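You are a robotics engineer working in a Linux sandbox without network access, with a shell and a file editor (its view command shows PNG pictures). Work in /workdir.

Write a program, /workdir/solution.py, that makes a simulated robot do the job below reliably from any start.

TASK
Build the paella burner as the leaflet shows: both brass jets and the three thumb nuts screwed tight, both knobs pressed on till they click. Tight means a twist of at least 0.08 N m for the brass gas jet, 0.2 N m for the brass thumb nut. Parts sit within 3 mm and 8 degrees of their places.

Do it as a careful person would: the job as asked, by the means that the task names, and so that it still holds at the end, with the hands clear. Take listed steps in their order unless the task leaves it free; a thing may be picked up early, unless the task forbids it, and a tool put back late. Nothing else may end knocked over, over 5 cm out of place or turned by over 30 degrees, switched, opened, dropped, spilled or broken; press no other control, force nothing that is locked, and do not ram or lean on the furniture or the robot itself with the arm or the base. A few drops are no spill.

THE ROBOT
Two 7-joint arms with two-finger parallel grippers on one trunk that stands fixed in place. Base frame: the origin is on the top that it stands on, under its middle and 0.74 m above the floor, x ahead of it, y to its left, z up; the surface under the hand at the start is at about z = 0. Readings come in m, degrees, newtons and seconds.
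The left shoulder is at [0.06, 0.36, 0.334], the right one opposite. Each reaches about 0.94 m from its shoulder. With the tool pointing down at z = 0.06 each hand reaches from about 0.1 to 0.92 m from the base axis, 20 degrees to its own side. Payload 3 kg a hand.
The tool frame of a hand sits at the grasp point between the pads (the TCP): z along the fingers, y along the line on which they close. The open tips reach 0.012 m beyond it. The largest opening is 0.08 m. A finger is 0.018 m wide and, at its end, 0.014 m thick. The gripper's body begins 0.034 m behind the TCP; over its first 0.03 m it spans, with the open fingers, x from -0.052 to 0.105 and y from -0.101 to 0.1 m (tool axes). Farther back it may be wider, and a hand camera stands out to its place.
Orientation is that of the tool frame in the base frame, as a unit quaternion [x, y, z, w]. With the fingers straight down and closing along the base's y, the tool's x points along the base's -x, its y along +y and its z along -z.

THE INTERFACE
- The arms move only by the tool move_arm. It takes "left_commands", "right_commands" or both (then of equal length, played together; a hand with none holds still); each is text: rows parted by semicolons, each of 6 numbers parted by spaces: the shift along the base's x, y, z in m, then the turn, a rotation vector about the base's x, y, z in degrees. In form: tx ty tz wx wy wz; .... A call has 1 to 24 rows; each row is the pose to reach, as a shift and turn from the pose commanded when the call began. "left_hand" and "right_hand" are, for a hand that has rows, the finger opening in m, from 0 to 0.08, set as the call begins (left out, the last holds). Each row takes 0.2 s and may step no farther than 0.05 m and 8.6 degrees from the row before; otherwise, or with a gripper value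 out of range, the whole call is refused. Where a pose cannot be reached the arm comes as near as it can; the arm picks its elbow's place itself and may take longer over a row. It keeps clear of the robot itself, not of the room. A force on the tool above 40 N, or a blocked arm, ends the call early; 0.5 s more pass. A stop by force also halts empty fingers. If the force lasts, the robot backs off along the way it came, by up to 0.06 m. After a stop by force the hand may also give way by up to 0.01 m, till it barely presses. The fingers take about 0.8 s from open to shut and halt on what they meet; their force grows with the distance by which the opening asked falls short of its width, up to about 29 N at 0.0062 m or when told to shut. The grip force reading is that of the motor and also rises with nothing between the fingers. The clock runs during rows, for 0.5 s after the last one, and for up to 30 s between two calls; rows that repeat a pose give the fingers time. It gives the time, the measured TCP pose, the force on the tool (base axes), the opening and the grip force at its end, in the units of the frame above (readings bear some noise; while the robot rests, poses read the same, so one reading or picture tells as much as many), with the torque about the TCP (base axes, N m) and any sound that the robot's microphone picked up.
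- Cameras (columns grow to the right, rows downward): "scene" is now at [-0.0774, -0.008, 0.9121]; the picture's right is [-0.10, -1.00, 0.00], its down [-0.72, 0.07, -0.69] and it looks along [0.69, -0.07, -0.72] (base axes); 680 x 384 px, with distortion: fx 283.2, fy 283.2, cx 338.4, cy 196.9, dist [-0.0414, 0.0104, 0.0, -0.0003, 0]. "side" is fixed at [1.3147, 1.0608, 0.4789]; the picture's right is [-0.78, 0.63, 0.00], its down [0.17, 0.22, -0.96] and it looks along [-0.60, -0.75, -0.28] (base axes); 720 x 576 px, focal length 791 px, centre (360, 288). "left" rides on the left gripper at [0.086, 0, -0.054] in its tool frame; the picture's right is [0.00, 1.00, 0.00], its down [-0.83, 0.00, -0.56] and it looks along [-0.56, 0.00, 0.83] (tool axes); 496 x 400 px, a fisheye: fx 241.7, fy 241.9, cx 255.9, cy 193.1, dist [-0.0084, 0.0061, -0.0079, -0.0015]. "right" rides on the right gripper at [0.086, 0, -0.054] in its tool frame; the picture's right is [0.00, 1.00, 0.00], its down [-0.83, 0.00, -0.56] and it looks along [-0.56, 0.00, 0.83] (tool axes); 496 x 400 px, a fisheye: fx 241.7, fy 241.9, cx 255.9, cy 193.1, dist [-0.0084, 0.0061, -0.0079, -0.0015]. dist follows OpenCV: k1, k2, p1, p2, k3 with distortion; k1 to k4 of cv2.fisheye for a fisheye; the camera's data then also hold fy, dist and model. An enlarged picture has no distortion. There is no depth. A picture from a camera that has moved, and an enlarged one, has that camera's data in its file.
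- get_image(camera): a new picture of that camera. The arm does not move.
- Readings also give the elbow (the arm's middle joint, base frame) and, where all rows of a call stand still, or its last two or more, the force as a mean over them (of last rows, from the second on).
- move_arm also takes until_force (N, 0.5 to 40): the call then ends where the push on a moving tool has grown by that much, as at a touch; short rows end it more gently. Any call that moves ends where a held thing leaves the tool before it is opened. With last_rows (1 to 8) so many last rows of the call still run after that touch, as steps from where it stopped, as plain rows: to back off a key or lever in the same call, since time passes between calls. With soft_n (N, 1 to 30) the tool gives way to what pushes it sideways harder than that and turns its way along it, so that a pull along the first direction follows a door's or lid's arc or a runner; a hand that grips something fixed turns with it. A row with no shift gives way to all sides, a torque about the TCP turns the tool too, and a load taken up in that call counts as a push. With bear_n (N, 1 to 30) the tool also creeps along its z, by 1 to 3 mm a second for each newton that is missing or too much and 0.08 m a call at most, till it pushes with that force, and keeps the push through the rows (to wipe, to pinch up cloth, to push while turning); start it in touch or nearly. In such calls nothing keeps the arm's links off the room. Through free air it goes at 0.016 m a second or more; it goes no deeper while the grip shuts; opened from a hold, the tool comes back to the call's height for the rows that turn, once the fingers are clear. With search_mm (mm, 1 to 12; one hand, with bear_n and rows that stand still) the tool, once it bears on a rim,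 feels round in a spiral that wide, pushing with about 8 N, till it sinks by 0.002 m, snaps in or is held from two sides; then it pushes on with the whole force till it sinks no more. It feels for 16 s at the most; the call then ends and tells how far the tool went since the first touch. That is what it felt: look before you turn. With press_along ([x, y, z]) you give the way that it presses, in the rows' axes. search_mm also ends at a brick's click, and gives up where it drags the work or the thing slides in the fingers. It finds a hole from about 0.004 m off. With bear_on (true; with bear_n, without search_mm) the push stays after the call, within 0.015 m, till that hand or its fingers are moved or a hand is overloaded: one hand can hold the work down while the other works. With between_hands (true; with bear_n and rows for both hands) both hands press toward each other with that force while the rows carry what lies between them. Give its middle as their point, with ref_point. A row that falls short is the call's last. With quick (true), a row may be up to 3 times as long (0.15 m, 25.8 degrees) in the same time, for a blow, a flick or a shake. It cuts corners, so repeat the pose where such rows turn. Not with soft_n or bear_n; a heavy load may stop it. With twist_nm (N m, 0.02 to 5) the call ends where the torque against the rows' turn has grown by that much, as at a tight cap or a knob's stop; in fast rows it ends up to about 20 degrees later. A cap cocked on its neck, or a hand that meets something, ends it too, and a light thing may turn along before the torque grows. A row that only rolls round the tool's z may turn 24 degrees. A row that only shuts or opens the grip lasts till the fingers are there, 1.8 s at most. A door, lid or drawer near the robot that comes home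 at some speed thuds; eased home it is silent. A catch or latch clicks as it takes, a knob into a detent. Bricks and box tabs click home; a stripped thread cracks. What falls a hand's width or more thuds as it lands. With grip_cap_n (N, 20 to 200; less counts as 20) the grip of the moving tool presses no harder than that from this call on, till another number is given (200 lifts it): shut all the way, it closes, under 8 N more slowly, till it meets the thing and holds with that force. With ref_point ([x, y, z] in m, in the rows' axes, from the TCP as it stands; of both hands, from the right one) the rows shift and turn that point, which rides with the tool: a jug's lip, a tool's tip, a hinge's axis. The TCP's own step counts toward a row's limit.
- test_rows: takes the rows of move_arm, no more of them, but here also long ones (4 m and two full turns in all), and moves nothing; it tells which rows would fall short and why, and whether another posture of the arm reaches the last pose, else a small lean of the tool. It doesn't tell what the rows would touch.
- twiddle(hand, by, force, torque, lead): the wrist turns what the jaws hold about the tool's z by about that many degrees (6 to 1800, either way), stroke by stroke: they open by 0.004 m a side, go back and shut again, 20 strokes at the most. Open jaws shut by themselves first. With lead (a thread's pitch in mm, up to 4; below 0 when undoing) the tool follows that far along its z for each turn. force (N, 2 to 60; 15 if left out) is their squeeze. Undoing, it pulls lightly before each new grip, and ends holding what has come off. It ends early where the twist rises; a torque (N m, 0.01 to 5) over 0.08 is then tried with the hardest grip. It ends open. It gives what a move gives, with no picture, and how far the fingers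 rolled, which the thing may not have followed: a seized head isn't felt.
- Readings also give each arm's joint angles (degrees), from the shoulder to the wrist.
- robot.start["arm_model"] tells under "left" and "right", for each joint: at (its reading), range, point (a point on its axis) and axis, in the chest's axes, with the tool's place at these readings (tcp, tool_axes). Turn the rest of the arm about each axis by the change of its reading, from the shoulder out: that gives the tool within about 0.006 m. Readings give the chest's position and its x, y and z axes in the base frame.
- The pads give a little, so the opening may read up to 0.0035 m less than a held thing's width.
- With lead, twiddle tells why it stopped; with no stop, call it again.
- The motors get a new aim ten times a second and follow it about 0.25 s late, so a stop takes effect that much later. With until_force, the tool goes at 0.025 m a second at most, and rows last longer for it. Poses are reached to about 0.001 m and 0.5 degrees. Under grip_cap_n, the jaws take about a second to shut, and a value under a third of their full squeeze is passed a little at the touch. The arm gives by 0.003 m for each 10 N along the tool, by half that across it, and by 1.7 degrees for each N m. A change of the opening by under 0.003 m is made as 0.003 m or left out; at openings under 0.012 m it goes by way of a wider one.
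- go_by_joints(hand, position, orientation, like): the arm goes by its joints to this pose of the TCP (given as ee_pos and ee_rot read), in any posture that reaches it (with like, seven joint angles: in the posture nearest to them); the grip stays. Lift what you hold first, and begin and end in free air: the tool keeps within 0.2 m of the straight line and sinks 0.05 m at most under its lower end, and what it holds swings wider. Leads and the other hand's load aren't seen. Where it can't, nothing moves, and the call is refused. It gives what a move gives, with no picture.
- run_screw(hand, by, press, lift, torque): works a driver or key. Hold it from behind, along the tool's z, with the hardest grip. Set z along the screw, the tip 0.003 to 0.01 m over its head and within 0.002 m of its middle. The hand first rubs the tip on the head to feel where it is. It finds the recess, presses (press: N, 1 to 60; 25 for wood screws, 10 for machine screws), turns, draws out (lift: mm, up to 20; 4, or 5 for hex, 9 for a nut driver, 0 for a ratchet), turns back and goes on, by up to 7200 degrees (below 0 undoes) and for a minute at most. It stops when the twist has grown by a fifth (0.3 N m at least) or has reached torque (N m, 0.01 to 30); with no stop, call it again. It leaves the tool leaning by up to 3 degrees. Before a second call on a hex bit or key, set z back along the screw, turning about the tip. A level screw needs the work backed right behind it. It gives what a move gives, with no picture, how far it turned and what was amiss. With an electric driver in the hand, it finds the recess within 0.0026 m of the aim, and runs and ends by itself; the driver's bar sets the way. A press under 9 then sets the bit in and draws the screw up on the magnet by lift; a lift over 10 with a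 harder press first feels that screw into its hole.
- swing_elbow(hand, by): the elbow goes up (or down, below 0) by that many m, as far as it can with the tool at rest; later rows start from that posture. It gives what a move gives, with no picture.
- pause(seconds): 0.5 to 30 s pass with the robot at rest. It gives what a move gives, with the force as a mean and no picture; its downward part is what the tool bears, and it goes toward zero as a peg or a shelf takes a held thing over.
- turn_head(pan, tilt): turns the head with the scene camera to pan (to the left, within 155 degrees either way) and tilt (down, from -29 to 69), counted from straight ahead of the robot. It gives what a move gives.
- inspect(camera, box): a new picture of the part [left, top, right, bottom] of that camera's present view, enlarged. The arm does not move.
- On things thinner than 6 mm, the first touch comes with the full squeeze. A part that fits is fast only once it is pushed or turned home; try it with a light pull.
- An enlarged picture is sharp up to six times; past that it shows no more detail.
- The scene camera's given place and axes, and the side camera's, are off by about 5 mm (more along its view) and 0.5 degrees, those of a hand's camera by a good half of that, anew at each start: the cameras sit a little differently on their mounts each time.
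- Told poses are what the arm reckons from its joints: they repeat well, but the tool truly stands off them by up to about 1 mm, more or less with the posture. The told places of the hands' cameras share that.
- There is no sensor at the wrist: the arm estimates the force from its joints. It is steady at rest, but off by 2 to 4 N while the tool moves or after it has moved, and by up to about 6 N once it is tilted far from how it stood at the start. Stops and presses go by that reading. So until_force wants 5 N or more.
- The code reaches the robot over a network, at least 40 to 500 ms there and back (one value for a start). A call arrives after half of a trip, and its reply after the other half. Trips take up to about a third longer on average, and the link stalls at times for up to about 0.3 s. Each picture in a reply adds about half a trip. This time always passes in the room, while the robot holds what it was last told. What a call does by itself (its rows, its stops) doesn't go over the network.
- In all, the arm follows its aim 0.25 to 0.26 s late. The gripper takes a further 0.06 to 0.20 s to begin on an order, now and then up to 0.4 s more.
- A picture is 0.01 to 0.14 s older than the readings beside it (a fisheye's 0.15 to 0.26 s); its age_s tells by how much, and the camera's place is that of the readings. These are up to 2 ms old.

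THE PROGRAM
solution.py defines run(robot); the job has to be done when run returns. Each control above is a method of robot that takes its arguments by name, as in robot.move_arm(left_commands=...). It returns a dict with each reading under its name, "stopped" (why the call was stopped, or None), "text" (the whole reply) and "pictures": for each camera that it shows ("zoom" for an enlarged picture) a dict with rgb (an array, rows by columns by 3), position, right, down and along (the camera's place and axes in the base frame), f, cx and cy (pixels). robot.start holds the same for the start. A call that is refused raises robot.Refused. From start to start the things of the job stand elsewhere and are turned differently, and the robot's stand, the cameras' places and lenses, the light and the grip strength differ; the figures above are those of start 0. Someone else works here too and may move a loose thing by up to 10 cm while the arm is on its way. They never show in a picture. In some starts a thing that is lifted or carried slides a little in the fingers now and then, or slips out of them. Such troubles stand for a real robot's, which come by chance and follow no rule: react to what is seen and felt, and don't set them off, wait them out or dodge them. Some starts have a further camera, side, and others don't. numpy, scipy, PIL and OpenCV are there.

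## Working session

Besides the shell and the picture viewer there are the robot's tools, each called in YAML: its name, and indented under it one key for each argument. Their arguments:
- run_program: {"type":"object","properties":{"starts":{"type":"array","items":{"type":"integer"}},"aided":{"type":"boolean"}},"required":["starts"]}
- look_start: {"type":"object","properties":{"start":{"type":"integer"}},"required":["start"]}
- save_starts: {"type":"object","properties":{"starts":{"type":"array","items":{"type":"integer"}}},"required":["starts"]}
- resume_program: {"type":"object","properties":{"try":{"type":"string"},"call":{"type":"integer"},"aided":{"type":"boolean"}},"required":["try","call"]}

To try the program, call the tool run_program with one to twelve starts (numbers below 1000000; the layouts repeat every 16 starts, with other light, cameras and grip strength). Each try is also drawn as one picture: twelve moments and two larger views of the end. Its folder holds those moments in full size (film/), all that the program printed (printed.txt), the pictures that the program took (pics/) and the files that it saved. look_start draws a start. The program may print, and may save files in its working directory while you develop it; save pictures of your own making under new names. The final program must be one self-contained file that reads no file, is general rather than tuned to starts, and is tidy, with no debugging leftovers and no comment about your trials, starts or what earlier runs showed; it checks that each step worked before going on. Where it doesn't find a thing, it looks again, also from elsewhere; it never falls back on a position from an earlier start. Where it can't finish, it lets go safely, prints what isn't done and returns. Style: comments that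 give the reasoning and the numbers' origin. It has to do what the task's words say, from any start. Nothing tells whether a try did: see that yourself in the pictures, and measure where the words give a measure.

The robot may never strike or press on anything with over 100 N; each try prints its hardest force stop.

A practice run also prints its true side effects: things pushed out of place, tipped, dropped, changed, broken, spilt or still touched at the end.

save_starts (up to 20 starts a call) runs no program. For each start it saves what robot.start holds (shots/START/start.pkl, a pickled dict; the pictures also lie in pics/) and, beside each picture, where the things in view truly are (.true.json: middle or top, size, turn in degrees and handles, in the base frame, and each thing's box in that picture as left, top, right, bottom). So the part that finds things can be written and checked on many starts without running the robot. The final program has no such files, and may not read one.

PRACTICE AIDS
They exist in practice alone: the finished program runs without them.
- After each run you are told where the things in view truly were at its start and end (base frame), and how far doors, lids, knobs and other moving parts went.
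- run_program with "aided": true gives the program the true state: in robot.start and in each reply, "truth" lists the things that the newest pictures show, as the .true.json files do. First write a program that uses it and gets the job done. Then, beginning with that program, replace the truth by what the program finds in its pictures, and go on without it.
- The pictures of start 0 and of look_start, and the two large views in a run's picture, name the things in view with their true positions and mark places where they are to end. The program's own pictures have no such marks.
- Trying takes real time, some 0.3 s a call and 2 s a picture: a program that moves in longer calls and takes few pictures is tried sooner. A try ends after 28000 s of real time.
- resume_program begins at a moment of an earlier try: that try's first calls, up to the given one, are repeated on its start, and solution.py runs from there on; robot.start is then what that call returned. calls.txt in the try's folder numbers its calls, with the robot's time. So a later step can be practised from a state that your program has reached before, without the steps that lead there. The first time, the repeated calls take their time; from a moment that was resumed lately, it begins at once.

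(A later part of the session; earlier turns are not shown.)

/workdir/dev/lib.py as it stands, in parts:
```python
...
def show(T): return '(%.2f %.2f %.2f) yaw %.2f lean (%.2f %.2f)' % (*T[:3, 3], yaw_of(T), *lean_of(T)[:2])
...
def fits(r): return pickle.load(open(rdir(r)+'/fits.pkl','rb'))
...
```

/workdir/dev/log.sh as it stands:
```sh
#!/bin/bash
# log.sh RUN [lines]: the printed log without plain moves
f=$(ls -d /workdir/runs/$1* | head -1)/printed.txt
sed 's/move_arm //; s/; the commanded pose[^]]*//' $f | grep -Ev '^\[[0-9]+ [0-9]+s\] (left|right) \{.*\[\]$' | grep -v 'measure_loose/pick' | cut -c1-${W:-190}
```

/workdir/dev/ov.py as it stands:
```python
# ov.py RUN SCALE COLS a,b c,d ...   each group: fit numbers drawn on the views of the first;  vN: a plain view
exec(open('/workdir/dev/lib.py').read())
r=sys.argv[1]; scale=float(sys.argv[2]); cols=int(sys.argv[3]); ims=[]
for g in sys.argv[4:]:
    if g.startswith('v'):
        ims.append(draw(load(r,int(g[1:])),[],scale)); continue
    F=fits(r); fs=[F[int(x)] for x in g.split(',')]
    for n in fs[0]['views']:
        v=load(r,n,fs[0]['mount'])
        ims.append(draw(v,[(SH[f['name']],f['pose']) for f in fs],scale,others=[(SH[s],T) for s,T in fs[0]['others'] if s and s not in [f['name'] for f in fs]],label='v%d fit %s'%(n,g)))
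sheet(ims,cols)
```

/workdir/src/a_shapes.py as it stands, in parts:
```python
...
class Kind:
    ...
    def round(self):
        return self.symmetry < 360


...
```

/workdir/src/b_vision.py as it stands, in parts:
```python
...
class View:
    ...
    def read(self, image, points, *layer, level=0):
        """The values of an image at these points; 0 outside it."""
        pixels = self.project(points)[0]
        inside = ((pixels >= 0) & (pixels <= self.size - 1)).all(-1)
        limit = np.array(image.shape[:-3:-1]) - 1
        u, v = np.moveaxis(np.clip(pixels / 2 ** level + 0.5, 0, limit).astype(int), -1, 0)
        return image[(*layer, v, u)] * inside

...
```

```bash
cd /workdir; python3 dev/ov.py 025_start5 1.6 2 463,464 451,452; W=230 dev/log.sh 025_start5 | awk '/^\[786/{p=1} p' | grep -Ev 'parked|find_base|RECOVER' | head -70
```

```text
[786 1481s] left {'bear_n': 8, 'search_mm': 3} (438.30 35.90 82.50) yaw 32.41 lean (-2.31 0.16) w 3.0 F [0.2, 0.2, 1.3] T [0.15, -0.09, 0.07] ['the left tool went since the first touch: [-0.0039, -0.0001, -0.0088]', 'stopped in ro
gap 6.898870794463534 [-3.04 -0.77]
Trying again: the wind guard stopped 6.9 mm above its seat.
[790 1489s] == checkpoint held
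[796 1508s] left {'until_force': 6} (560.30 276.50 71.30) yaw -88.54 lean (6.40 0.32) w 3.0 F [-1.4, -1.3, 1.3] T [0.18, -0.18, 0.02] ["stopped in row 12 (left hand): the force on the tool changed by as much as was asked]
[797 1510s] == checkpoint fetch wind guard
[800 1515s]   fit#660 measure_loose/survey/fetch/advance wind guard [800] (560.33 274.99 4.01) yaw 2.80 lean (-0.09 -0.19) q 0.58
[800 1515s] pick wind guard left seat 1 merit 8.5 (560.11 275.09 68.01) yaw -87.20 lean (-0.09 -0.19) -> (442.16 37.52 74.00) yaw 32.86 lean (0.00 0.00)
[807 1527s] picked w 3.0 (0.63 -0.04 -64.37) yaw 89.94 lean (-0.04 -0.05) q [19.7, 19.7, -9.1, 136.0, 7.6, 24.4, -83.1] grip 30.3
[807 1527s] == checkpoint held
[812 1537s]   fit#665 (0 of 20) measure_held wind guard [811, 812] (0.23 0.37 -65.23) yaw 91.40 lean (0.03 0.41) q 0.77
[812 1537s]   fit#685 measure_base/line_up/insert/advance base [811, 812] (514.60 -76.38 0.11) yaw 2.81 lean (-0.00 -0.01) q 0.84
[814 1543s] left {'until_force': 6} (440.90 36.50 93.60) yaw 31.58 lean (0.05 -0.58) w 3.0 F [-0.7, -0.1, 2.8] T [0.19, -0.09, -0.01] ["stopped in row 7 (left hand): the force on the tool changed by as much as was asked]
[815 1549s] left {'bear_n': 8, 'search_mm': 3} (441.40 40.70 74.80) yaw 32.27 lean (-0.24 0.41) w 3.0 F [-0.2, 1.2, 2.2] T [-0.07, 0.01, 0.11] ['the left tool went since the first touch: [0.0004, 0.0047, -0.0184]', 'stopped in row
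gap -0.5220480473979592 [0.37 4.27]
[816 1550s] == checkpoint secure
[819 1552s]   fit#686 measure_base/secure/advance base [818, 819] (514.66 -76.47 0.43) yaw 2.80 lean (0.00 -0.00) q 0.78
[819 1552s]   fit#687 (0 of 4) secure wind guard [818, 819] (442.47 36.02 13.38) yaw 122.08 lean (-2.01 0.96) q 0.46
check wind guard gap 2.9 misfit 5.8 q 0.46
Trying again: the wind guard is not seen in its place.
[823 1562s] == checkpoint secure
[828 1572s]   fit#692 measure_base/secure/advance base [827, 828] (514.66 -76.40 0.39) yaw 2.79 lean (0.00 -0.01) q 0.74
[828 1572s]   fit#695 (2 of 4) secure wind guard [827, 828] (441.30 38.38 23.22) yaw 120.78 lean (2.87 -2.23) q 0.43
check wind guard gap 12.8 misfit 16.7 q 0.43
Trying again: the wind guard is not seen in its place.
[831 1581s] == checkpoint fetch wind guard
[835 1592s]   fit#699 measure_loose/survey/fetch/advance wind guard [835] (438.99 39.59 23.26) yaw 121.93 lean (3.11 -2.02) q 0.2
[835 1592s] pick wind guard left seat 1 merit 8.5 (455.50 47.76 71.23) yaw 27.44 lean (0.30 0.26) -> (442.29 37.35 74.00) yaw 32.76 lean (0.00 0.00)
[842 1607s] picked w 3.6 (-0.05 -0.03 -64.24) yaw 89.79 lean (-0.03 -0.15) q [40.8, 18.0, -2.4, 136.8, 1.8, 25.0, 63.7] grip 30.2
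[842 1607s] == checkpoint held
[847 1614s]   fit#722 (0 of 1) measure_held wind guard [846, 847] (0.04 0.34 -65.01) yaw 90.06 lean (-0.00 -0.08) q 0.96
[847 1614s]   fit#723 measure_base/line_up/insert/advance base [846, 847] (514.63 -76.03 0.28) yaw 2.84 lean (0.00 -0.01) q 0.87
gap -0.1795781810920971 [ 0.37 -0.03]
[850 1622s] == checkpoint secure
[853 1624s]   fit#724 measure_base/secure/advance base [852, 853] (514.66 -76.32 0.52) yaw 2.80 lean (0.00 -0.00) q 0.79
[853 1624s]   fit#725 (0 of 1) secure wind guard [852, 853] (442.02 37.39 10.26) yaw 122.93 lean (-0.01 -0.16) q 0.95
check wind guard gap -0.3 misfit 0.7 q 0.95
[853 1624s] == checkpoint fetch wind guard
[856 1629s] pick wind guard left seat 2 merit 8.6 (464.10 194.05 67.73) yaw -83.26 lean (-0.30 -0.18) -> (452.96 -196.40 74.50) yaw -27.20 lean (0.00 -0.00)
[863 1641s] picked w 3.0 (-0.38 -0.10 -63.95) yaw -89.77 lean (-0.09 0.25) q [30.1, 11.7, -6.9, 149.6, 6.1, 18.2, -66.2] grip 30.5
[863 1641s] == checkpoint held
[868 1649s]   fit#735 (1 of 2) measure_held wind guard [867, 868] (-0.98 -0.80 -65.14) yaw -90.49 lean (-0.27 0.75) q 0.8
[868 1649s]   fit#736 measure_base/line_up/insert/advance base [867, 868] (514.68 -76.15 0.37) yaw 2.80 lean (-0.02 0.01) q 0.84
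[870 1654s] left {'until_force': 6} (453.80 -196.20 93.30) yaw -26.71 lean (0.23 -0.53) w 3.0 F [-1.1, -1.1, -0.7] T [0.19, -0.07, 0.1] ["stopped in row 8 (left hand): the force on the tool changed by as much as was asked]
[871 1658s] left {'bear_n': 8, 'search_mm': 3} (452.50 -197.00 81.60) yaw -26.49 lean (2.97 2.13) w 3.0 F [-4.0, -0.2, 1.6] T [-0.07, -0.27, 0.17] ['the left tool went since the first touch: [-0.0017, -0.0008, -0.0112]', 'stopped 
gap 6.039163056066684 [-0.82 -1.19]
Trying again: the wind guard stopped 6.0 mm above its seat.
[875 1668s] == checkpoint held
[881 1684s]   fit#738 (0 of 1) measure_held wind guard [880, 881] (-4.17 -0.81 -64.53) yaw -90.39 lean (-0.22 3.74) q 0.8
[881 1684s]   fit#739 measure_base/line_up/insert/advance base [880, 881] (514.79 -76.26 0.10) yaw 2.81 lean (-0.01 -0.00) q 0.8
[884 1686s]   fit#748 (8 of 20) measure_held wind guard [883, 884] (-3.79 -0.85 -64.40) yaw -90.41 lean (-0.22 3.50) q 0.79
[884 1686s]   fit#760 measure_base/line_up/insert/advance base [883, 884] (514.73 -76.00 0.41) yaw 2.79 lean (-0.01 -0.01) q 0.79
[886 1692s] left {'until_force': 6} (453.30 -195.90 93.20) yaw -26.85 lean (-1.47 -3.19) w 3.0 F [-2.8, -1.5, 2.1] T [0.24, -0.14, 0.04] ["stopped in row 7 (left hand): the force on the tool changed by as much as was asked]
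[887 1696s] left {'bear_n': 8, 'search_mm': 3} (456.70 -197.30 82.90) yaw -26.96 lean (1.67 -0.40) w 3.0 F [-2.0, 0.2, 2.0] T [-0.1, -0.3, 0.17] ['the left tool went since the first touch: [0.0031, -0.0017, -0.0101]', 'stopped in 
gap 7.969529475989134 [ 3.59 -1.86]
Trying again: the wind guard stopped 8.0 mm above its seat.
[891 1706s] == checkpoint held
[897 1723s]   fit#766 (4 of 20) measure_held wind guard [896, 897] (-8.56 -0.85 -63.74) yaw -90.12 lean (-0.25 7.79) q 0.79
[897 1723s]   fit#782 measure_base/line_up/insert/advance base [896, 897] (515.00 -75.88 0.31) yaw 2.82 lean (-0.01 -0.00) q 0.83
[900 1726s]   fit#789 (6 of 20) measure_held wind guard [899, 900] (-8.52 -0.90 -64.46) yaw -90.12 lean (-0.39 8.11) q 0.78
[900 1726s]   fit#803 measure_base/line_up/insert/advance base [899, 900] (514.86 -76.05 0.31) yaw 2.84 lean (-0.02 -0.01) q 0.85
[902 1732s] left {'until_force': 6} (453.40 -195.90 92.50) yaw -27.01 lean (-3.13 -7.15) w 3.0 F [-0.7, -0.6, -0.1] T [0.12, -0.05, 0.07] ["stopped in row 8 (left hand): the force on the tool changed by as much as was asked]
[903 1736s] left {'bear_n': 8, 'search_mm': 3} (457.90 -199.00 82.50) yaw -27.43 lean (0.02 -3.78) w 3.0 F [-2.3, 1.0, 2.9] T [0.06, 0.05, 0.04] ['the left tool went since the first touch: [0.0041, -0.0034, -0.01]', 'stopped in ro
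gap 7.133037721053171 [ 5.06 -3.57]
Trying again: the wind guard stopped 7.1 mm above its seat.
[907 1746s] == checkpoint held
[913 1764s] left {'until_force': 6} (474.00 275.10 70.90) yaw -86.91 lean (-8.17 -0.79) w 3.0 F [-0.8, 1.9, 0.7] T [-0.07, -0.04, 0.1] ["stopped in row 13 (left hand): the force on the tool changed by as much as was asked]
[914 1766s] == checkpoint fetch wind guard
[917 1770s]   fit#810 measure_loose/survey/fetch/advance wind guard [917] (473.33 273.00 4.23) yaw -176.30 lean (0.02 0.06) q 0.34
[917 1770s] pick wind guard left seat 2 merit 8.5 (474.68 291.26 68.09) yaw -92.17 lean (-0.11 -0.17) -> (453.56 -195.92 74.00) yaw -27.12 lean (0.00 0.00)
```

View /workdir/dev/m.png

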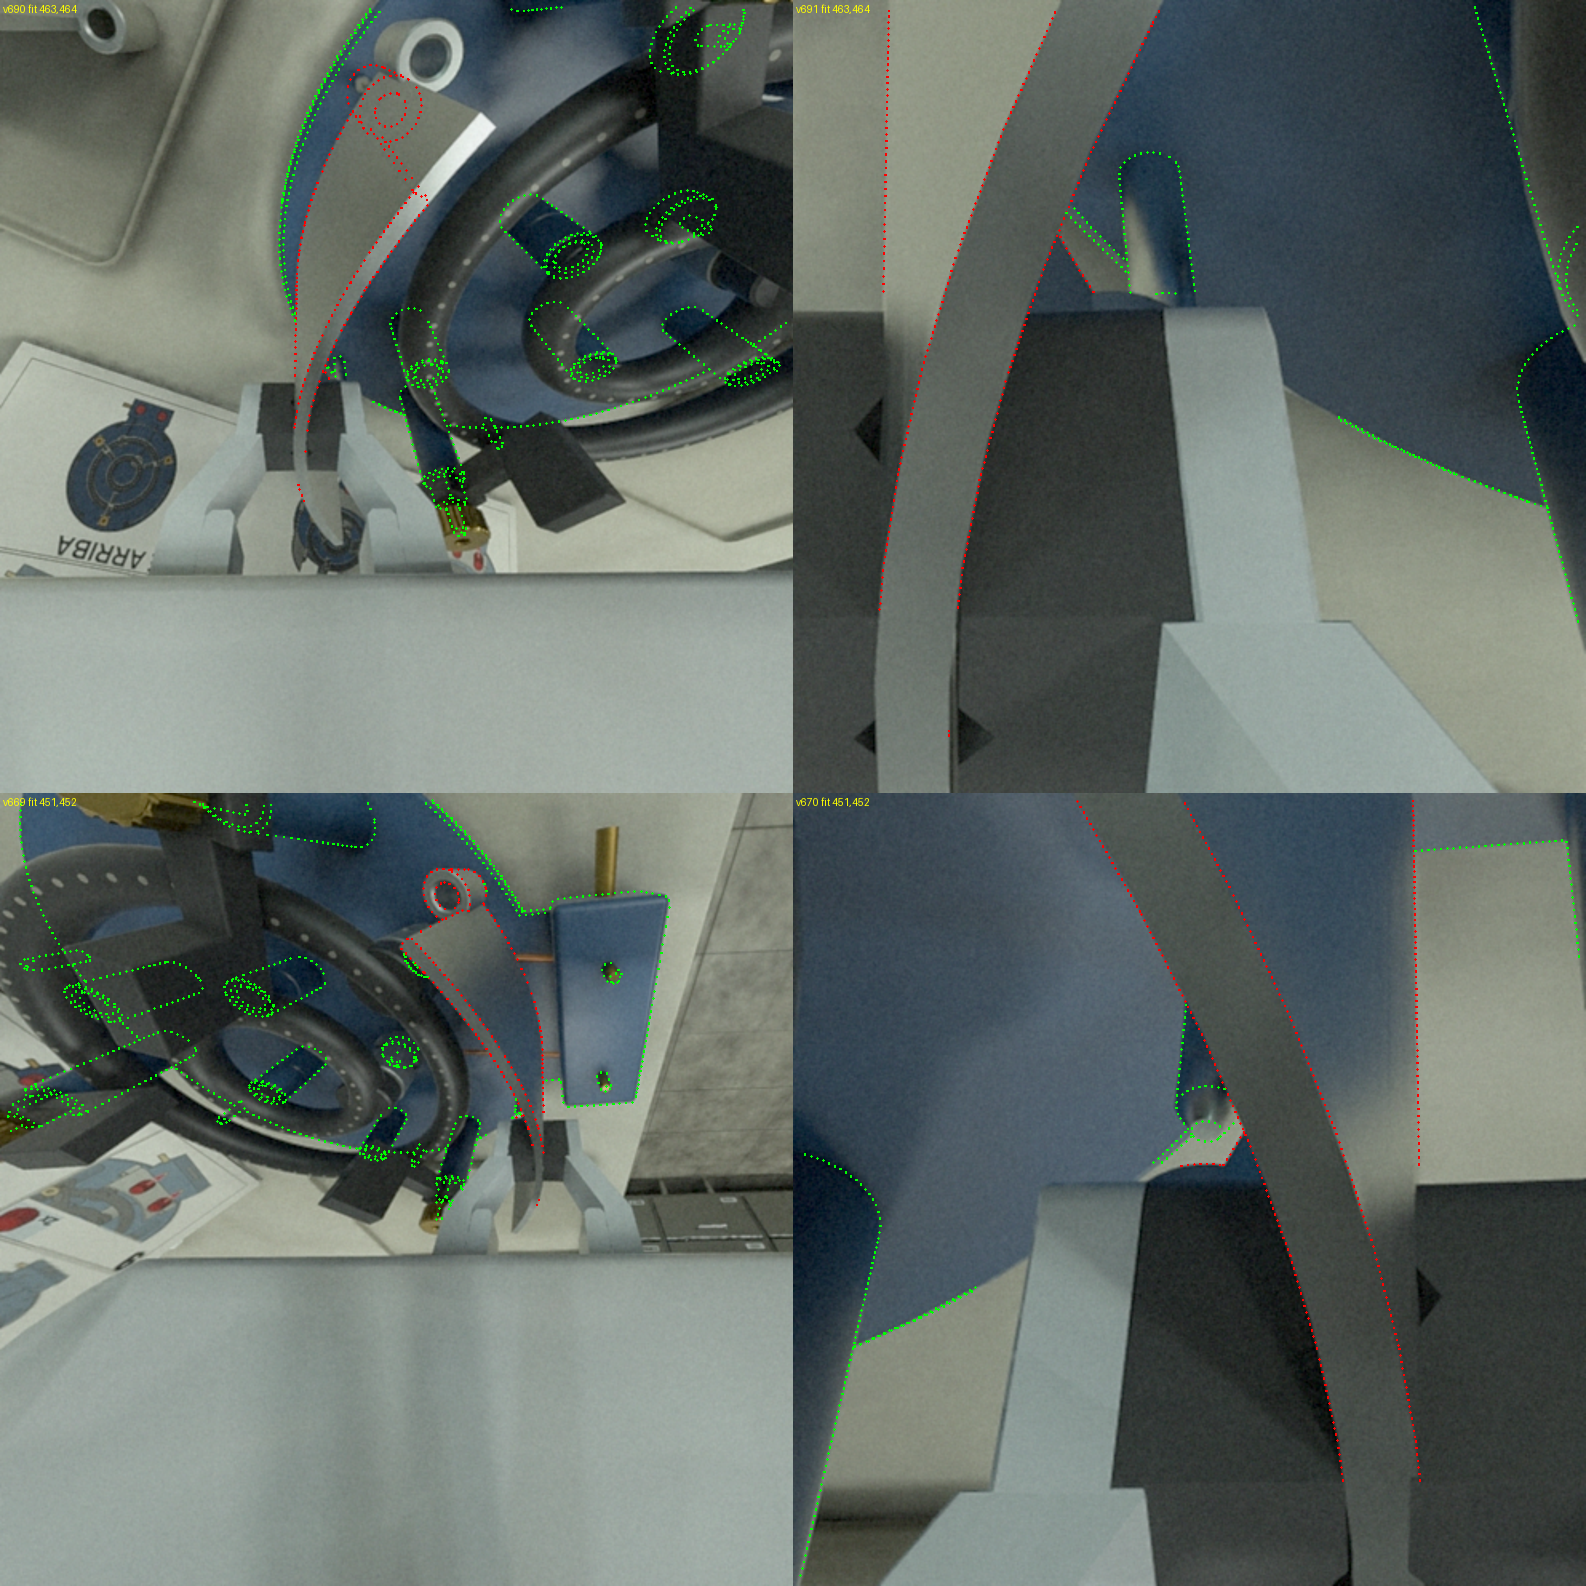

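```bash
cd /workdir; cat > /tmp/a.py <<'E'
exec(open('/workdir/dev/lib.py').read())
for s in (2,3,4,5):
    F=fits('025_start%d'%s)
    print('== start',s)
    for i,f in enumerate(F):
        if f['name']=='wind guard' and f['reaches'][-1]<=0.8 and 'held' not in f['who'] and 'secure' not in f['who'] and (('detect' not in f['who']) or (f['q'] or 0)>0.55):
            if s==5 or 'survey' not in f['who'] or 'detect' in f['who']: print(i,f['who'][14:],f['views'],show(f['pose']),f['q'] and round(f['q'],2))
E
python3 /tmp/a.py | cut -c1-150; for s in 3 4; do W=250 dev/log.sh 025_start$s | grep -B6 -A14 'Trying again: the .* hand was stopped'; done
```

```text
== start 2
64 detect/survey/advance [31] (524.23 296.33 3.67) yaw 179.93 lean (-0.09 -0.15) 0.84
66 detect/survey/advance [31] (469.76 283.11 4.23) yaw -174.44 lean (-0.20 -0.08) 0.78
68 detect/survey/advance [31] (469.20 296.18 4.09) yaw 179.96 lean (-0.28 -0.15) 0.96
70 detect/survey/advance [31] (524.65 283.49 4.06) yaw -174.63 lean (-0.09 -0.07) 0.69
72 detect/survey/advance [31] (524.63 308.61 3.92) yaw 174.68 lean (-0.07 -0.07) 0.66
74 detect/survey/advance [31] (469.85 308.83 4.02) yaw 174.62 lean (-0.19 -0.20) 0.77
76 detect/survey/advance [31] (413.98 296.30 3.96) yaw 179.92 lean (-0.17 0.06) 0.88
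78 detect/survey/advance [31] (414.35 284.94 3.60) yaw -175.21 lean (-0.05 0.08) 0.64
82 detect/survey/advance [31] (414.49 307.36 3.99) yaw 175.27 lean (-0.07 0.03) 0.64
355 pick/fetch [662] (523.91 296.24 3.50) yaw -179.94 lean (0.03 0.06) 0.93
357 pick/fetch [659, 662] (523.96 296.30 3.82) yaw 179.99 lean (0.03 0.03) 0.9
371 pick/fetch [684] (469.19 296.52 3.88) yaw 179.98 lean (0.04 0.01) 0.94
373 pick/fetch [681, 684] (469.23 296.39 3.74) yaw 179.97 lean (-0.07 -0.03) 0.92
381 pick/fetch [705] (414.16 296.36 3.75) yaw -179.99 lean (-0.23 -0.03) 0.9
383 pick/fetch [702, 705] (414.17 296.37 3.87) yaw 180.00 lean (-0.19 -0.03) 0.88
== start 3
62 detect/survey/advance [30] (469.80 197.38 4.54) yaw 179.65 lean (-0.10 -0.04) 0.94
64 detect/survey/advance [30] (524.90 196.82 3.72) yaw 179.72 lean (-0.04 -0.06) 0.89
66 detect/survey/advance [30] (525.07 186.89 3.98) yaw -176.00 lean (-0.01 0.00) 0.72
68 detect/survey/advance [30] (470.24 185.61 4.04) yaw -175.38 lean (-0.03 -0.04) 0.74
70 detect/survey/advance [30] (414.69 197.57 4.27) yaw 179.69 lean (0.02 0.04) 0.82
72 detect/survey/advance [30] (470.23 207.07 4.16) yaw 175.57 lean (0.00 -0.07) 0.74
74 detect/survey/advance [30] (525.15 206.69 4.19) yaw 175.49 lean (-0.07 -0.03) 0.79
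76 detect/survey/advance [30] (414.95 187.22 3.77) yaw -175.99 lean (-0.05 0.03) 0.65
78 detect/survey/advance [30] (527.09 220.86 3.81) yaw 169.40 lean (-0.05 -0.01) 0.67
80 detect/survey/advance [30] (532.58 150.96 3.94) yaw -160.32 lean (0.01 0.04) 0.57
414 pick/fetch [700] (525.07 196.97 4.19) yaw 179.70 lean (-0.03 -0.09) 0.96
416 pick/fetch [697, 700] (525.06 196.91 4.32) yaw 179.67 lean (-0.04 -0.08) 0.95
426 pick/fetch [722] (415.31 196.73 4.42) yaw 179.78 lean (-0.08 -0.09) 0.9
428 pick/fetch [719, 722] (415.24 196.68 3.54) yaw 179.61 lean (-0.09 -0.06) 0.85
438 pick/fetch [744] (470.35 196.88 4.05) yaw 179.78 lean (-0.10 -0.13) 0.9
440 pick/fetch [741, 744] (470.31 196.94 4.00) yaw 179.77 lean (-0.07 -0.09) 0.9
== start 4
82 detect/survey/advance [30] (500.68 200.95 3.90) yaw -179.09 lean (-0.05 0.01) 0.92
84 detect/survey/advance [30] (445.59 200.49 4.20) yaw -179.26 lean (-0.10 0.05) 0.9
86 detect/survey/advance [30] (502.81 179.20 3.92) yaw -169.78 lean (-0.01 0.02) 0.65
88 detect/survey/advance [30] (447.52 179.47 4.20) yaw -170.24 lean (-0.03 0.06) 0.71
90 detect/survey/advance [30] (502.77 226.79 3.96) yaw 169.80 lean (-0.08 0.01) 0.67
92 detect/survey/advance [30] (447.39 224.11 4.12) yaw 170.73 lean (-0.01 0.01) 0.63
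94 detect/survey/advance [30] (500.87 211.74 4.01) yaw 176.28 lean (-0.08 0.07) 0.71
96 detect/survey/advance [30] (445.99 212.85 3.91) yaw 175.51 lean (-0.05 0.05) 0.75
98 detect/survey/advance [30] (449.93 168.07 3.94) yaw -165.37 lean (-0.10 0.07) 0.64
100 detect/survey/advance [30] (505.12 237.38 4.00) yaw 165.22 lean (-0.07 -0.02) 0.69
240 detect/survey/find_parts [44] (390.86 199.84 3.86) yaw -179.20 lean (-0.10 -0.14) 0.93
242 detect/survey/find_parts [44] (392.58 179.94 4.04) yaw -170.69 lean (-0.09 -0.12) 0.72
479 pick/fetch [677] (500.58 201.36 3.92) yaw -179.16 lean (-0.01 -0.13) 0.96
481 pick/fetch [674, 677] (500.57 201.42 3.91) yaw -179.13 lean (0.05 -0.07) 0.95
491 pick/fetch [699] (390.83 200.25 3.93) yaw -179.13 lean (-0.08 -0.06) 0.91
493 pick/fetch [696, 699] (390.77 200.12 3.32) yaw -179.27 lean (-0.12 -0.03) 0.89
506 pick/fetch [724] (446.01 200.72 3.75) yaw -179.14 lean (-0.08 -0.08) 0.88
508 pick/fetch [721, 724] (445.92 200.64 3.19) yaw -179.28 lean (-0.10 -0.03) 0.9
== start 5
72 detect/survey/advance [31] (518.47 208.22 3.88) yaw -178.83 lean (-0.04 -0.10) 0.84
76 detect/survey/advance [31] (464.41 194.28 4.07) yaw -173.37 lean (-0.11 -0.19) 0.76
78 detect/survey/advance [31] (519.52 193.77 3.61) yaw -172.64 lean (-0.01 -0.05) 0.65
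80 detect/survey/advance [31] (519.50 228.06 3.72) yaw 172.72 lean (-0.06 -0.09) 0.65
82 detect/survey/advance [31] (409.53 191.37 4.17) yaw -172.50 lean (-0.02 -0.05) 0.57
84 detect/survey/advance [31] (464.56 226.79 4.21) yaw 172.92 lean (-0.03 -0.21) 0.65
86 detect/survey/advance [31] (470.08 168.00 4.07) yaw -161.97 lean (-0.09 -0.13) 0.58
90 detect/survey/advance [31] (467.43 177.57 4.09) yaw -166.12 lean (-0.06 -0.16) 0.64
130 survey/find_parts/fetch [34] (463.78 195.12 4.33) yaw -173.91 lean (-0.15 -0.24) 0.61
132 detect/survey/find_parts [34] (414.69 167.58 3.91) yaw -162.08 lean (-0.03 -0.18) 0.57
134 detect/survey/find_parts [34] (411.81 178.11 4.14) yaw -166.82 lean (-0.00 -0.27) 0.56
222 survey/find_parts/fetch [44] (518.31 208.60 4.36) yaw -178.92 lean (-0.09 -0.16) 0.93
224 survey/find_parts/fetch [44] (464.07 194.72 4.43) yaw -173.46 lean (-0.10 -0.10) 0.74
240 detect/survey/find_parts [44] (409.40 192.85 3.83) yaw -173.18 lean (-0.07 -0.18) 0.7
340 survey/fetch/advance [357] (518.43 208.63 4.69) yaw -178.72 lean (-0.03 -0.30) 0.76
362 survey/fetch/advance [381] (518.11 208.74 3.75) yaw -178.80 lean (0.05 -0.22) 0.86
364 survey/fetch/advance [381] (463.90 195.03 3.90) yaw -173.53 lean (-0.06 -0.12) 0.55
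388 survey/fetch/advance [424] (518.68 208.40 3.71) yaw -178.95 lean (0.01 -0.29) 0.81
390 survey/fetch/advance [424] (464.03 194.89 4.05) yaw -173.74 lean (-0.11 -0.16) 0.69
408 survey/fetch/advance [501] (518.51 208.30 3.98) yaw -178.96 lean (-0.05 -0.20) 0.89
440 survey/fetch/advance [657] (518.59 208.55 3.58) yaw -178.82 lean (-0.02 -0.17) 0.88
442 survey/fetch/advance [657] (464.44 194.53 3.94) yaw -173.38 lean (-0.13 -0.17) 0.72
446 survey/fetch/advance [657] (409.58 192.87 3.98) yaw -173.06 lean (-0.09 -0.14) 0.57
448 pick/fetch [660] (517.97 208.70 4.14) yaw -178.81 lean (-0.04 -0.21) 0.91
450 pick/fetch [657, 660] (518.07 208.73 4.84) yaw -178.96 lean (0.05 -0.27) 0.88
456 survey/fetch/advance [679] (463.87 194.08 4.37) yaw -173.24 lean (-0.07 -0.20) 0.64
458 survey/fetch/advance [679] (409.76 192.02 3.38) yaw -172.94 lean (-0.10 -0.43) 0.66
460 pick/fetch [682] (409.14 193.41 3.79) yaw -173.64 lean (-0.25 -0.29) 0.65
462 pick/fetch [679, 682] (409.18 193.48 4.13) yaw -173.55 lean (-0.19 -0.31) 0.66
534 survey/fetch/advance [739] (464.17 193.92 4.47) yaw -173.29 lean (-0.29 -0.18) 0.77
540 survey/fetch/advance [739] (559.60 273.09 4.31) yaw 4.03 lean (-0.13 -0.15) 0.61
542 pick/fetch [742] (559.74 272.49 3.75) yaw 3.83 lean (-0.24 -0.32) 0.56
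544 pick/fetch [739, 742] (559.69 272.50 4.50) yaw 3.70 lean (-0.42 -0.31) 0.57
654 survey/fetch/advance [800] (464.13 194.42 4.47) yaw -173.44 lean (-0.42 -0.15) 0.76
660 survey/fetch/advance [800] (560.33 274.99 4.01) yaw 2.80 lean (-0.09 -0.19) 0.58
662 pick/fetch [803] (560.21 274.87 4.19) yaw 2.81 lean (-0.22 -0.23) 0.5
664 pick/fetch [800, 803] (560.27 274.80 4.33) yaw 2.69 lean (-0.21 -0.29) 0.54
699 survey/fetch/advance [835] (438.99 39.59 23.26) yaw 121.93 lean (3.11 -2.02) 0.2
701 detect/survey/fetch [835] (455.22 48.09 7.23) yaw 117.44 lean (0.30 0.26) 0.9
703 detect/survey/fetch [835] (467.20 52.59 5.62) yaw 112.55 lean (0.12 -0.12) 0.7
705 detect/survey/fetch [835] (444.94 40.27 4.43) yaw 123.32 lean (0.09 -0.12) 0.72
707 detect/survey/fetch [835] (436.26 34.49 5.39) yaw 127.62 lean (0.05 -0.14) 0.65
709 detect/survey/fetch [835] (477.25 56.17 5.25) yaw 108.13 lean (0.10 -0.12) 0.61
711 detect/survey/fetch [835] (429.10 28.35 4.99) yaw 131.50 lean (-0.03 -0.07) 0.61
715 detect/survey/fetch [835] (421.24 20.38 4.37) yaw 136.38 lean (0.07 -0.18) 0.63
717 detect/survey/fetch [835] (414.33 12.39 4.08) yaw 140.86 lean (0.06 -0.18) 0.55
719 pick/fetch [838] (455.53 49.24 10.03) yaw 116.88 lean (0.06 -0.08) 0.92
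721 pick/fetch [835, 838] (455.59 49.05 10.76) yaw 116.73 lean (-0.07 -0.17) 0.93
727 survey/fetch/advance [856] (464.30 193.72 3.73) yaw -173.26 lean (-0.30 -0.18) 0.69
731 pick/fetch [859] (463.83 194.86 3.54) yaw -173.92 lean (-0.53 -0.15) 0.66
733 pick/fetch [856, 859] (464.00 194.75 4.25) yaw -173.61 lean (-0.39 -0.25) 0.65
810 survey/fetch/advance [917] (473.33 273.00 4.23) yaw -176.30 lean (0.02 0.06) 0.34
812 detect/survey/fetch [917] (474.88 291.14 4.09) yaw 177.83 lean (-0.11 -0.17) 0.89
816 detect/survey/fetch [917] (476.92 310.36 4.20) yaw 169.57 lean (-0.16 -0.16) 0.67
818 detect/survey/fetch [917] (475.60 270.55 4.16) yaw -173.34 lean (-0.03 -0.12) 0.66
820 detect/survey/fetch [917] (477.06 259.91 4.34) yaw -168.59 lean (0.15 0.04) 0.59
822 detect/survey/fetch [917] (479.80 322.83 4.20) yaw 164.11 lean (-0.18 -0.13) 0.55
832 pick/fetch [920] (474.86 290.83 3.72) yaw 177.95 lean (-0.18 -0.23) 0.94
834 pick/fetch [917, 920] (474.84 290.97 4.16) yaw 177.98 lean (-0.12 -0.21) 0.91
[419 677s] left {'until_force': 6} (601.50 186.10 42.90) yaw -179.43 lean (-0.11 -0.46) w 11.8 F [-0.7, 0.1, 2.4] T [0.04, 0.01, 0.15] ["stopped in row 13 (left hand): the force on the tool changed by as much as was asked]
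[420 679s] == checkpoint fetch pan rest
[425 687s] pick pan rest left seat 2 merit 8.2 (653.27 186.47 19.72) yaw -179.68 lean (0.05 -0.10) -> (398.40 -74.34 80.40) yaw 0.30 lean (-0.00 0.02)
[432 703s] picked w 23.6 (0.13 -0.03 -14.72) yaw 0.04 lean (-0.11 0.30) q [2.1, 40.2, 14.0, 109.6, -16.7, 32.3, -152.5] grip 24.9
[432 703s] == checkpoint held
[433 704s] left {} (653.80 186.10 111.90) yaw -179.66 lean (-0.12 0.23) w 0.0 F [0.7, 1.9, -1.5] T [-0.07, 0.33, 0.13] ['stopped in row 4 (left hand): the held thing left the tool]
Trying again: the left hand was stopped: stopped in row 4 (left hand): the held thing left the tool
[433 704s] == checkpoint RECOVER
[435 706s] == checkpoint fetch pan rest
[441 716s] pick pan rest left seat 2 merit 8.2 (661.12 187.12 19.80) yaw -179.99 lean (0.04 -0.06) -> (398.40 -74.34 80.40) yaw 0.30 lean (-0.00 0.02)
[448 732s] picked w 23.6 (-0.11 0.03 -14.69) yaw -0.13 lean (0.11 -0.11) q [0.5, 41.3, 15.4, 107.9, -18.6, 33.2, -151.8] grip 25.0
[448 732s] == checkpoint held
[455 742s]   fit#349 (0 of 1) measure_held pan rest [454, 455] (-0.73 -0.08 -14.08) yaw -0.32 lean (-0.65 0.98) q 0.85
[455 742s]   fit#350 measure_base/line_up/insert/advance base [454, 455] (520.06 -74.68 0.02) yaw -0.13 lean (-0.02 0.02) q 0.87
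[457 749s] left {'until_force': 6} (398.40 -74.20 80.00) yaw 0.34 lean (0.69 -0.80) w 23.6 F [-0.1, 1.0, 2.1] T [0.01, 0.4, 0.06] ["stopped in row 19 (left hand): the force on the tool changed by as much as was asked]
gap -0.13774242151944804 [-0.17  0.24]
[458 750s] == checkpoint secure
[461 752s]   fit#351 measure_base/secure/advance base [460, 461] (520.02 -74.63 -0.22) yaw -0.10 lean (-0.03 0.05) q 0.88
[461 752s]   fit#352 (0 of 1) secure pan rest [460, 461] (397.80 -74.35 65.70) yaw -0.42 lean (-0.70 2.50) q 0.9
check pan rest gap -0.2 misfit 1.3 q 0.90
[461 752s] == checkpoint fetch thumb nut
[379 710s] == checkpoint fetch pan rest
[381 717s] parked left [4.4, 10.9, -21.1, 116.6, 4.8, 53.1, -64.2]
[383 722s] pick pan rest right seat None merit 3.0 (572.42 158.38 42.69) yaw 90.29 lean (0.22 0.16) -> (602.70 -472.68 42.50) yaw -0.07 lean (0.00 0.00)
[390 736s] picked w 11.6 (51.85 0.21 -38.68) yaw -179.78 lean (0.02 0.14) q [34.4, 53.6, 14.2, 79.4, -14.8, 48.9, -37.3] grip 43.1
[390 736s] == checkpoint held
[391 738s] right {} (572.70 158.50 128.80) yaw 90.16 lean (0.24 0.24) w 0.0 F [-1.1, 0.2, -1.3] T [-0.06, -0.01, -0.11] ['stopped in row 3 (right hand): the held thing left the tool]
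Trying again: the right hand was stopped: stopped in row 3 (right hand): the held thing left the tool
[391 738s] == checkpoint RECOVER
[392 739s] == checkpoint fetch pan rest
[393 743s] parked right [-11.2, 10.2, -5.0, 116.5, 1.2, 53.4, -61.9]
[397 754s] parked left [1.3, 10.8, -18.1, 116.3, 4.0, 53.6, -63.6]
[399 759s] pick pan rest right seat None merit 2.9 (573.81 151.83 42.50) yaw 90.63 lean (0.19 0.20) -> (602.70 -472.68 42.50) yaw -0.07 lean (0.00 0.00)
[406 774s] picked w 11.6 (52.28 0.25 -38.71) yaw -179.93 lean (0.27 0.08) q [29.7, 53.8, 19.6, 80.7, -20.7, 49.1, -35.1] grip 43.7
[406 774s] == checkpoint held
[411 790s] right {'until_force': 6} (603.50 -472.90 42.80) yaw -0.34 lean (-0.11 0.00) w 11.6 F [-0.4, 0.9, 0.9] T [-0.12, 0.11, -0.07] ["stopped in row 13 (right hand): the force on the tool changed by as much as was asked]
[412 792s] == checkpoint fetch pan rest
[416 796s] pick pan rest right seat 2 merit 8.0 (654.56 -472.94 19.59) yaw 179.68 lean (-0.01 -0.06) -> (386.11 -70.36 80.38) yaw -0.07 lean (0.01 0.01)
[425 817s] picked w 23.5 (0.02 -0.08 -15.19) yaw 0.08 lean (-0.30 -0.13) q [-18.6, 37.7, 7.5, 113.3, -9.8, 29.5, -183.6] grip 43.8
[425 817s] == checkpoint held
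[431 827s]   fit#412 (0 of 1) measure_held pan rest [430, 431] (-1.60 0.01 -14.99) yaw -0.20 lean (-0.11 4.37) q 0.88
[431 827s]   fit#413 measure_base/line_up/insert/advance base [430, 431] (506.90 -70.71 0.17) yaw -0.44 lean (0.01 0.06) q 0.83
```

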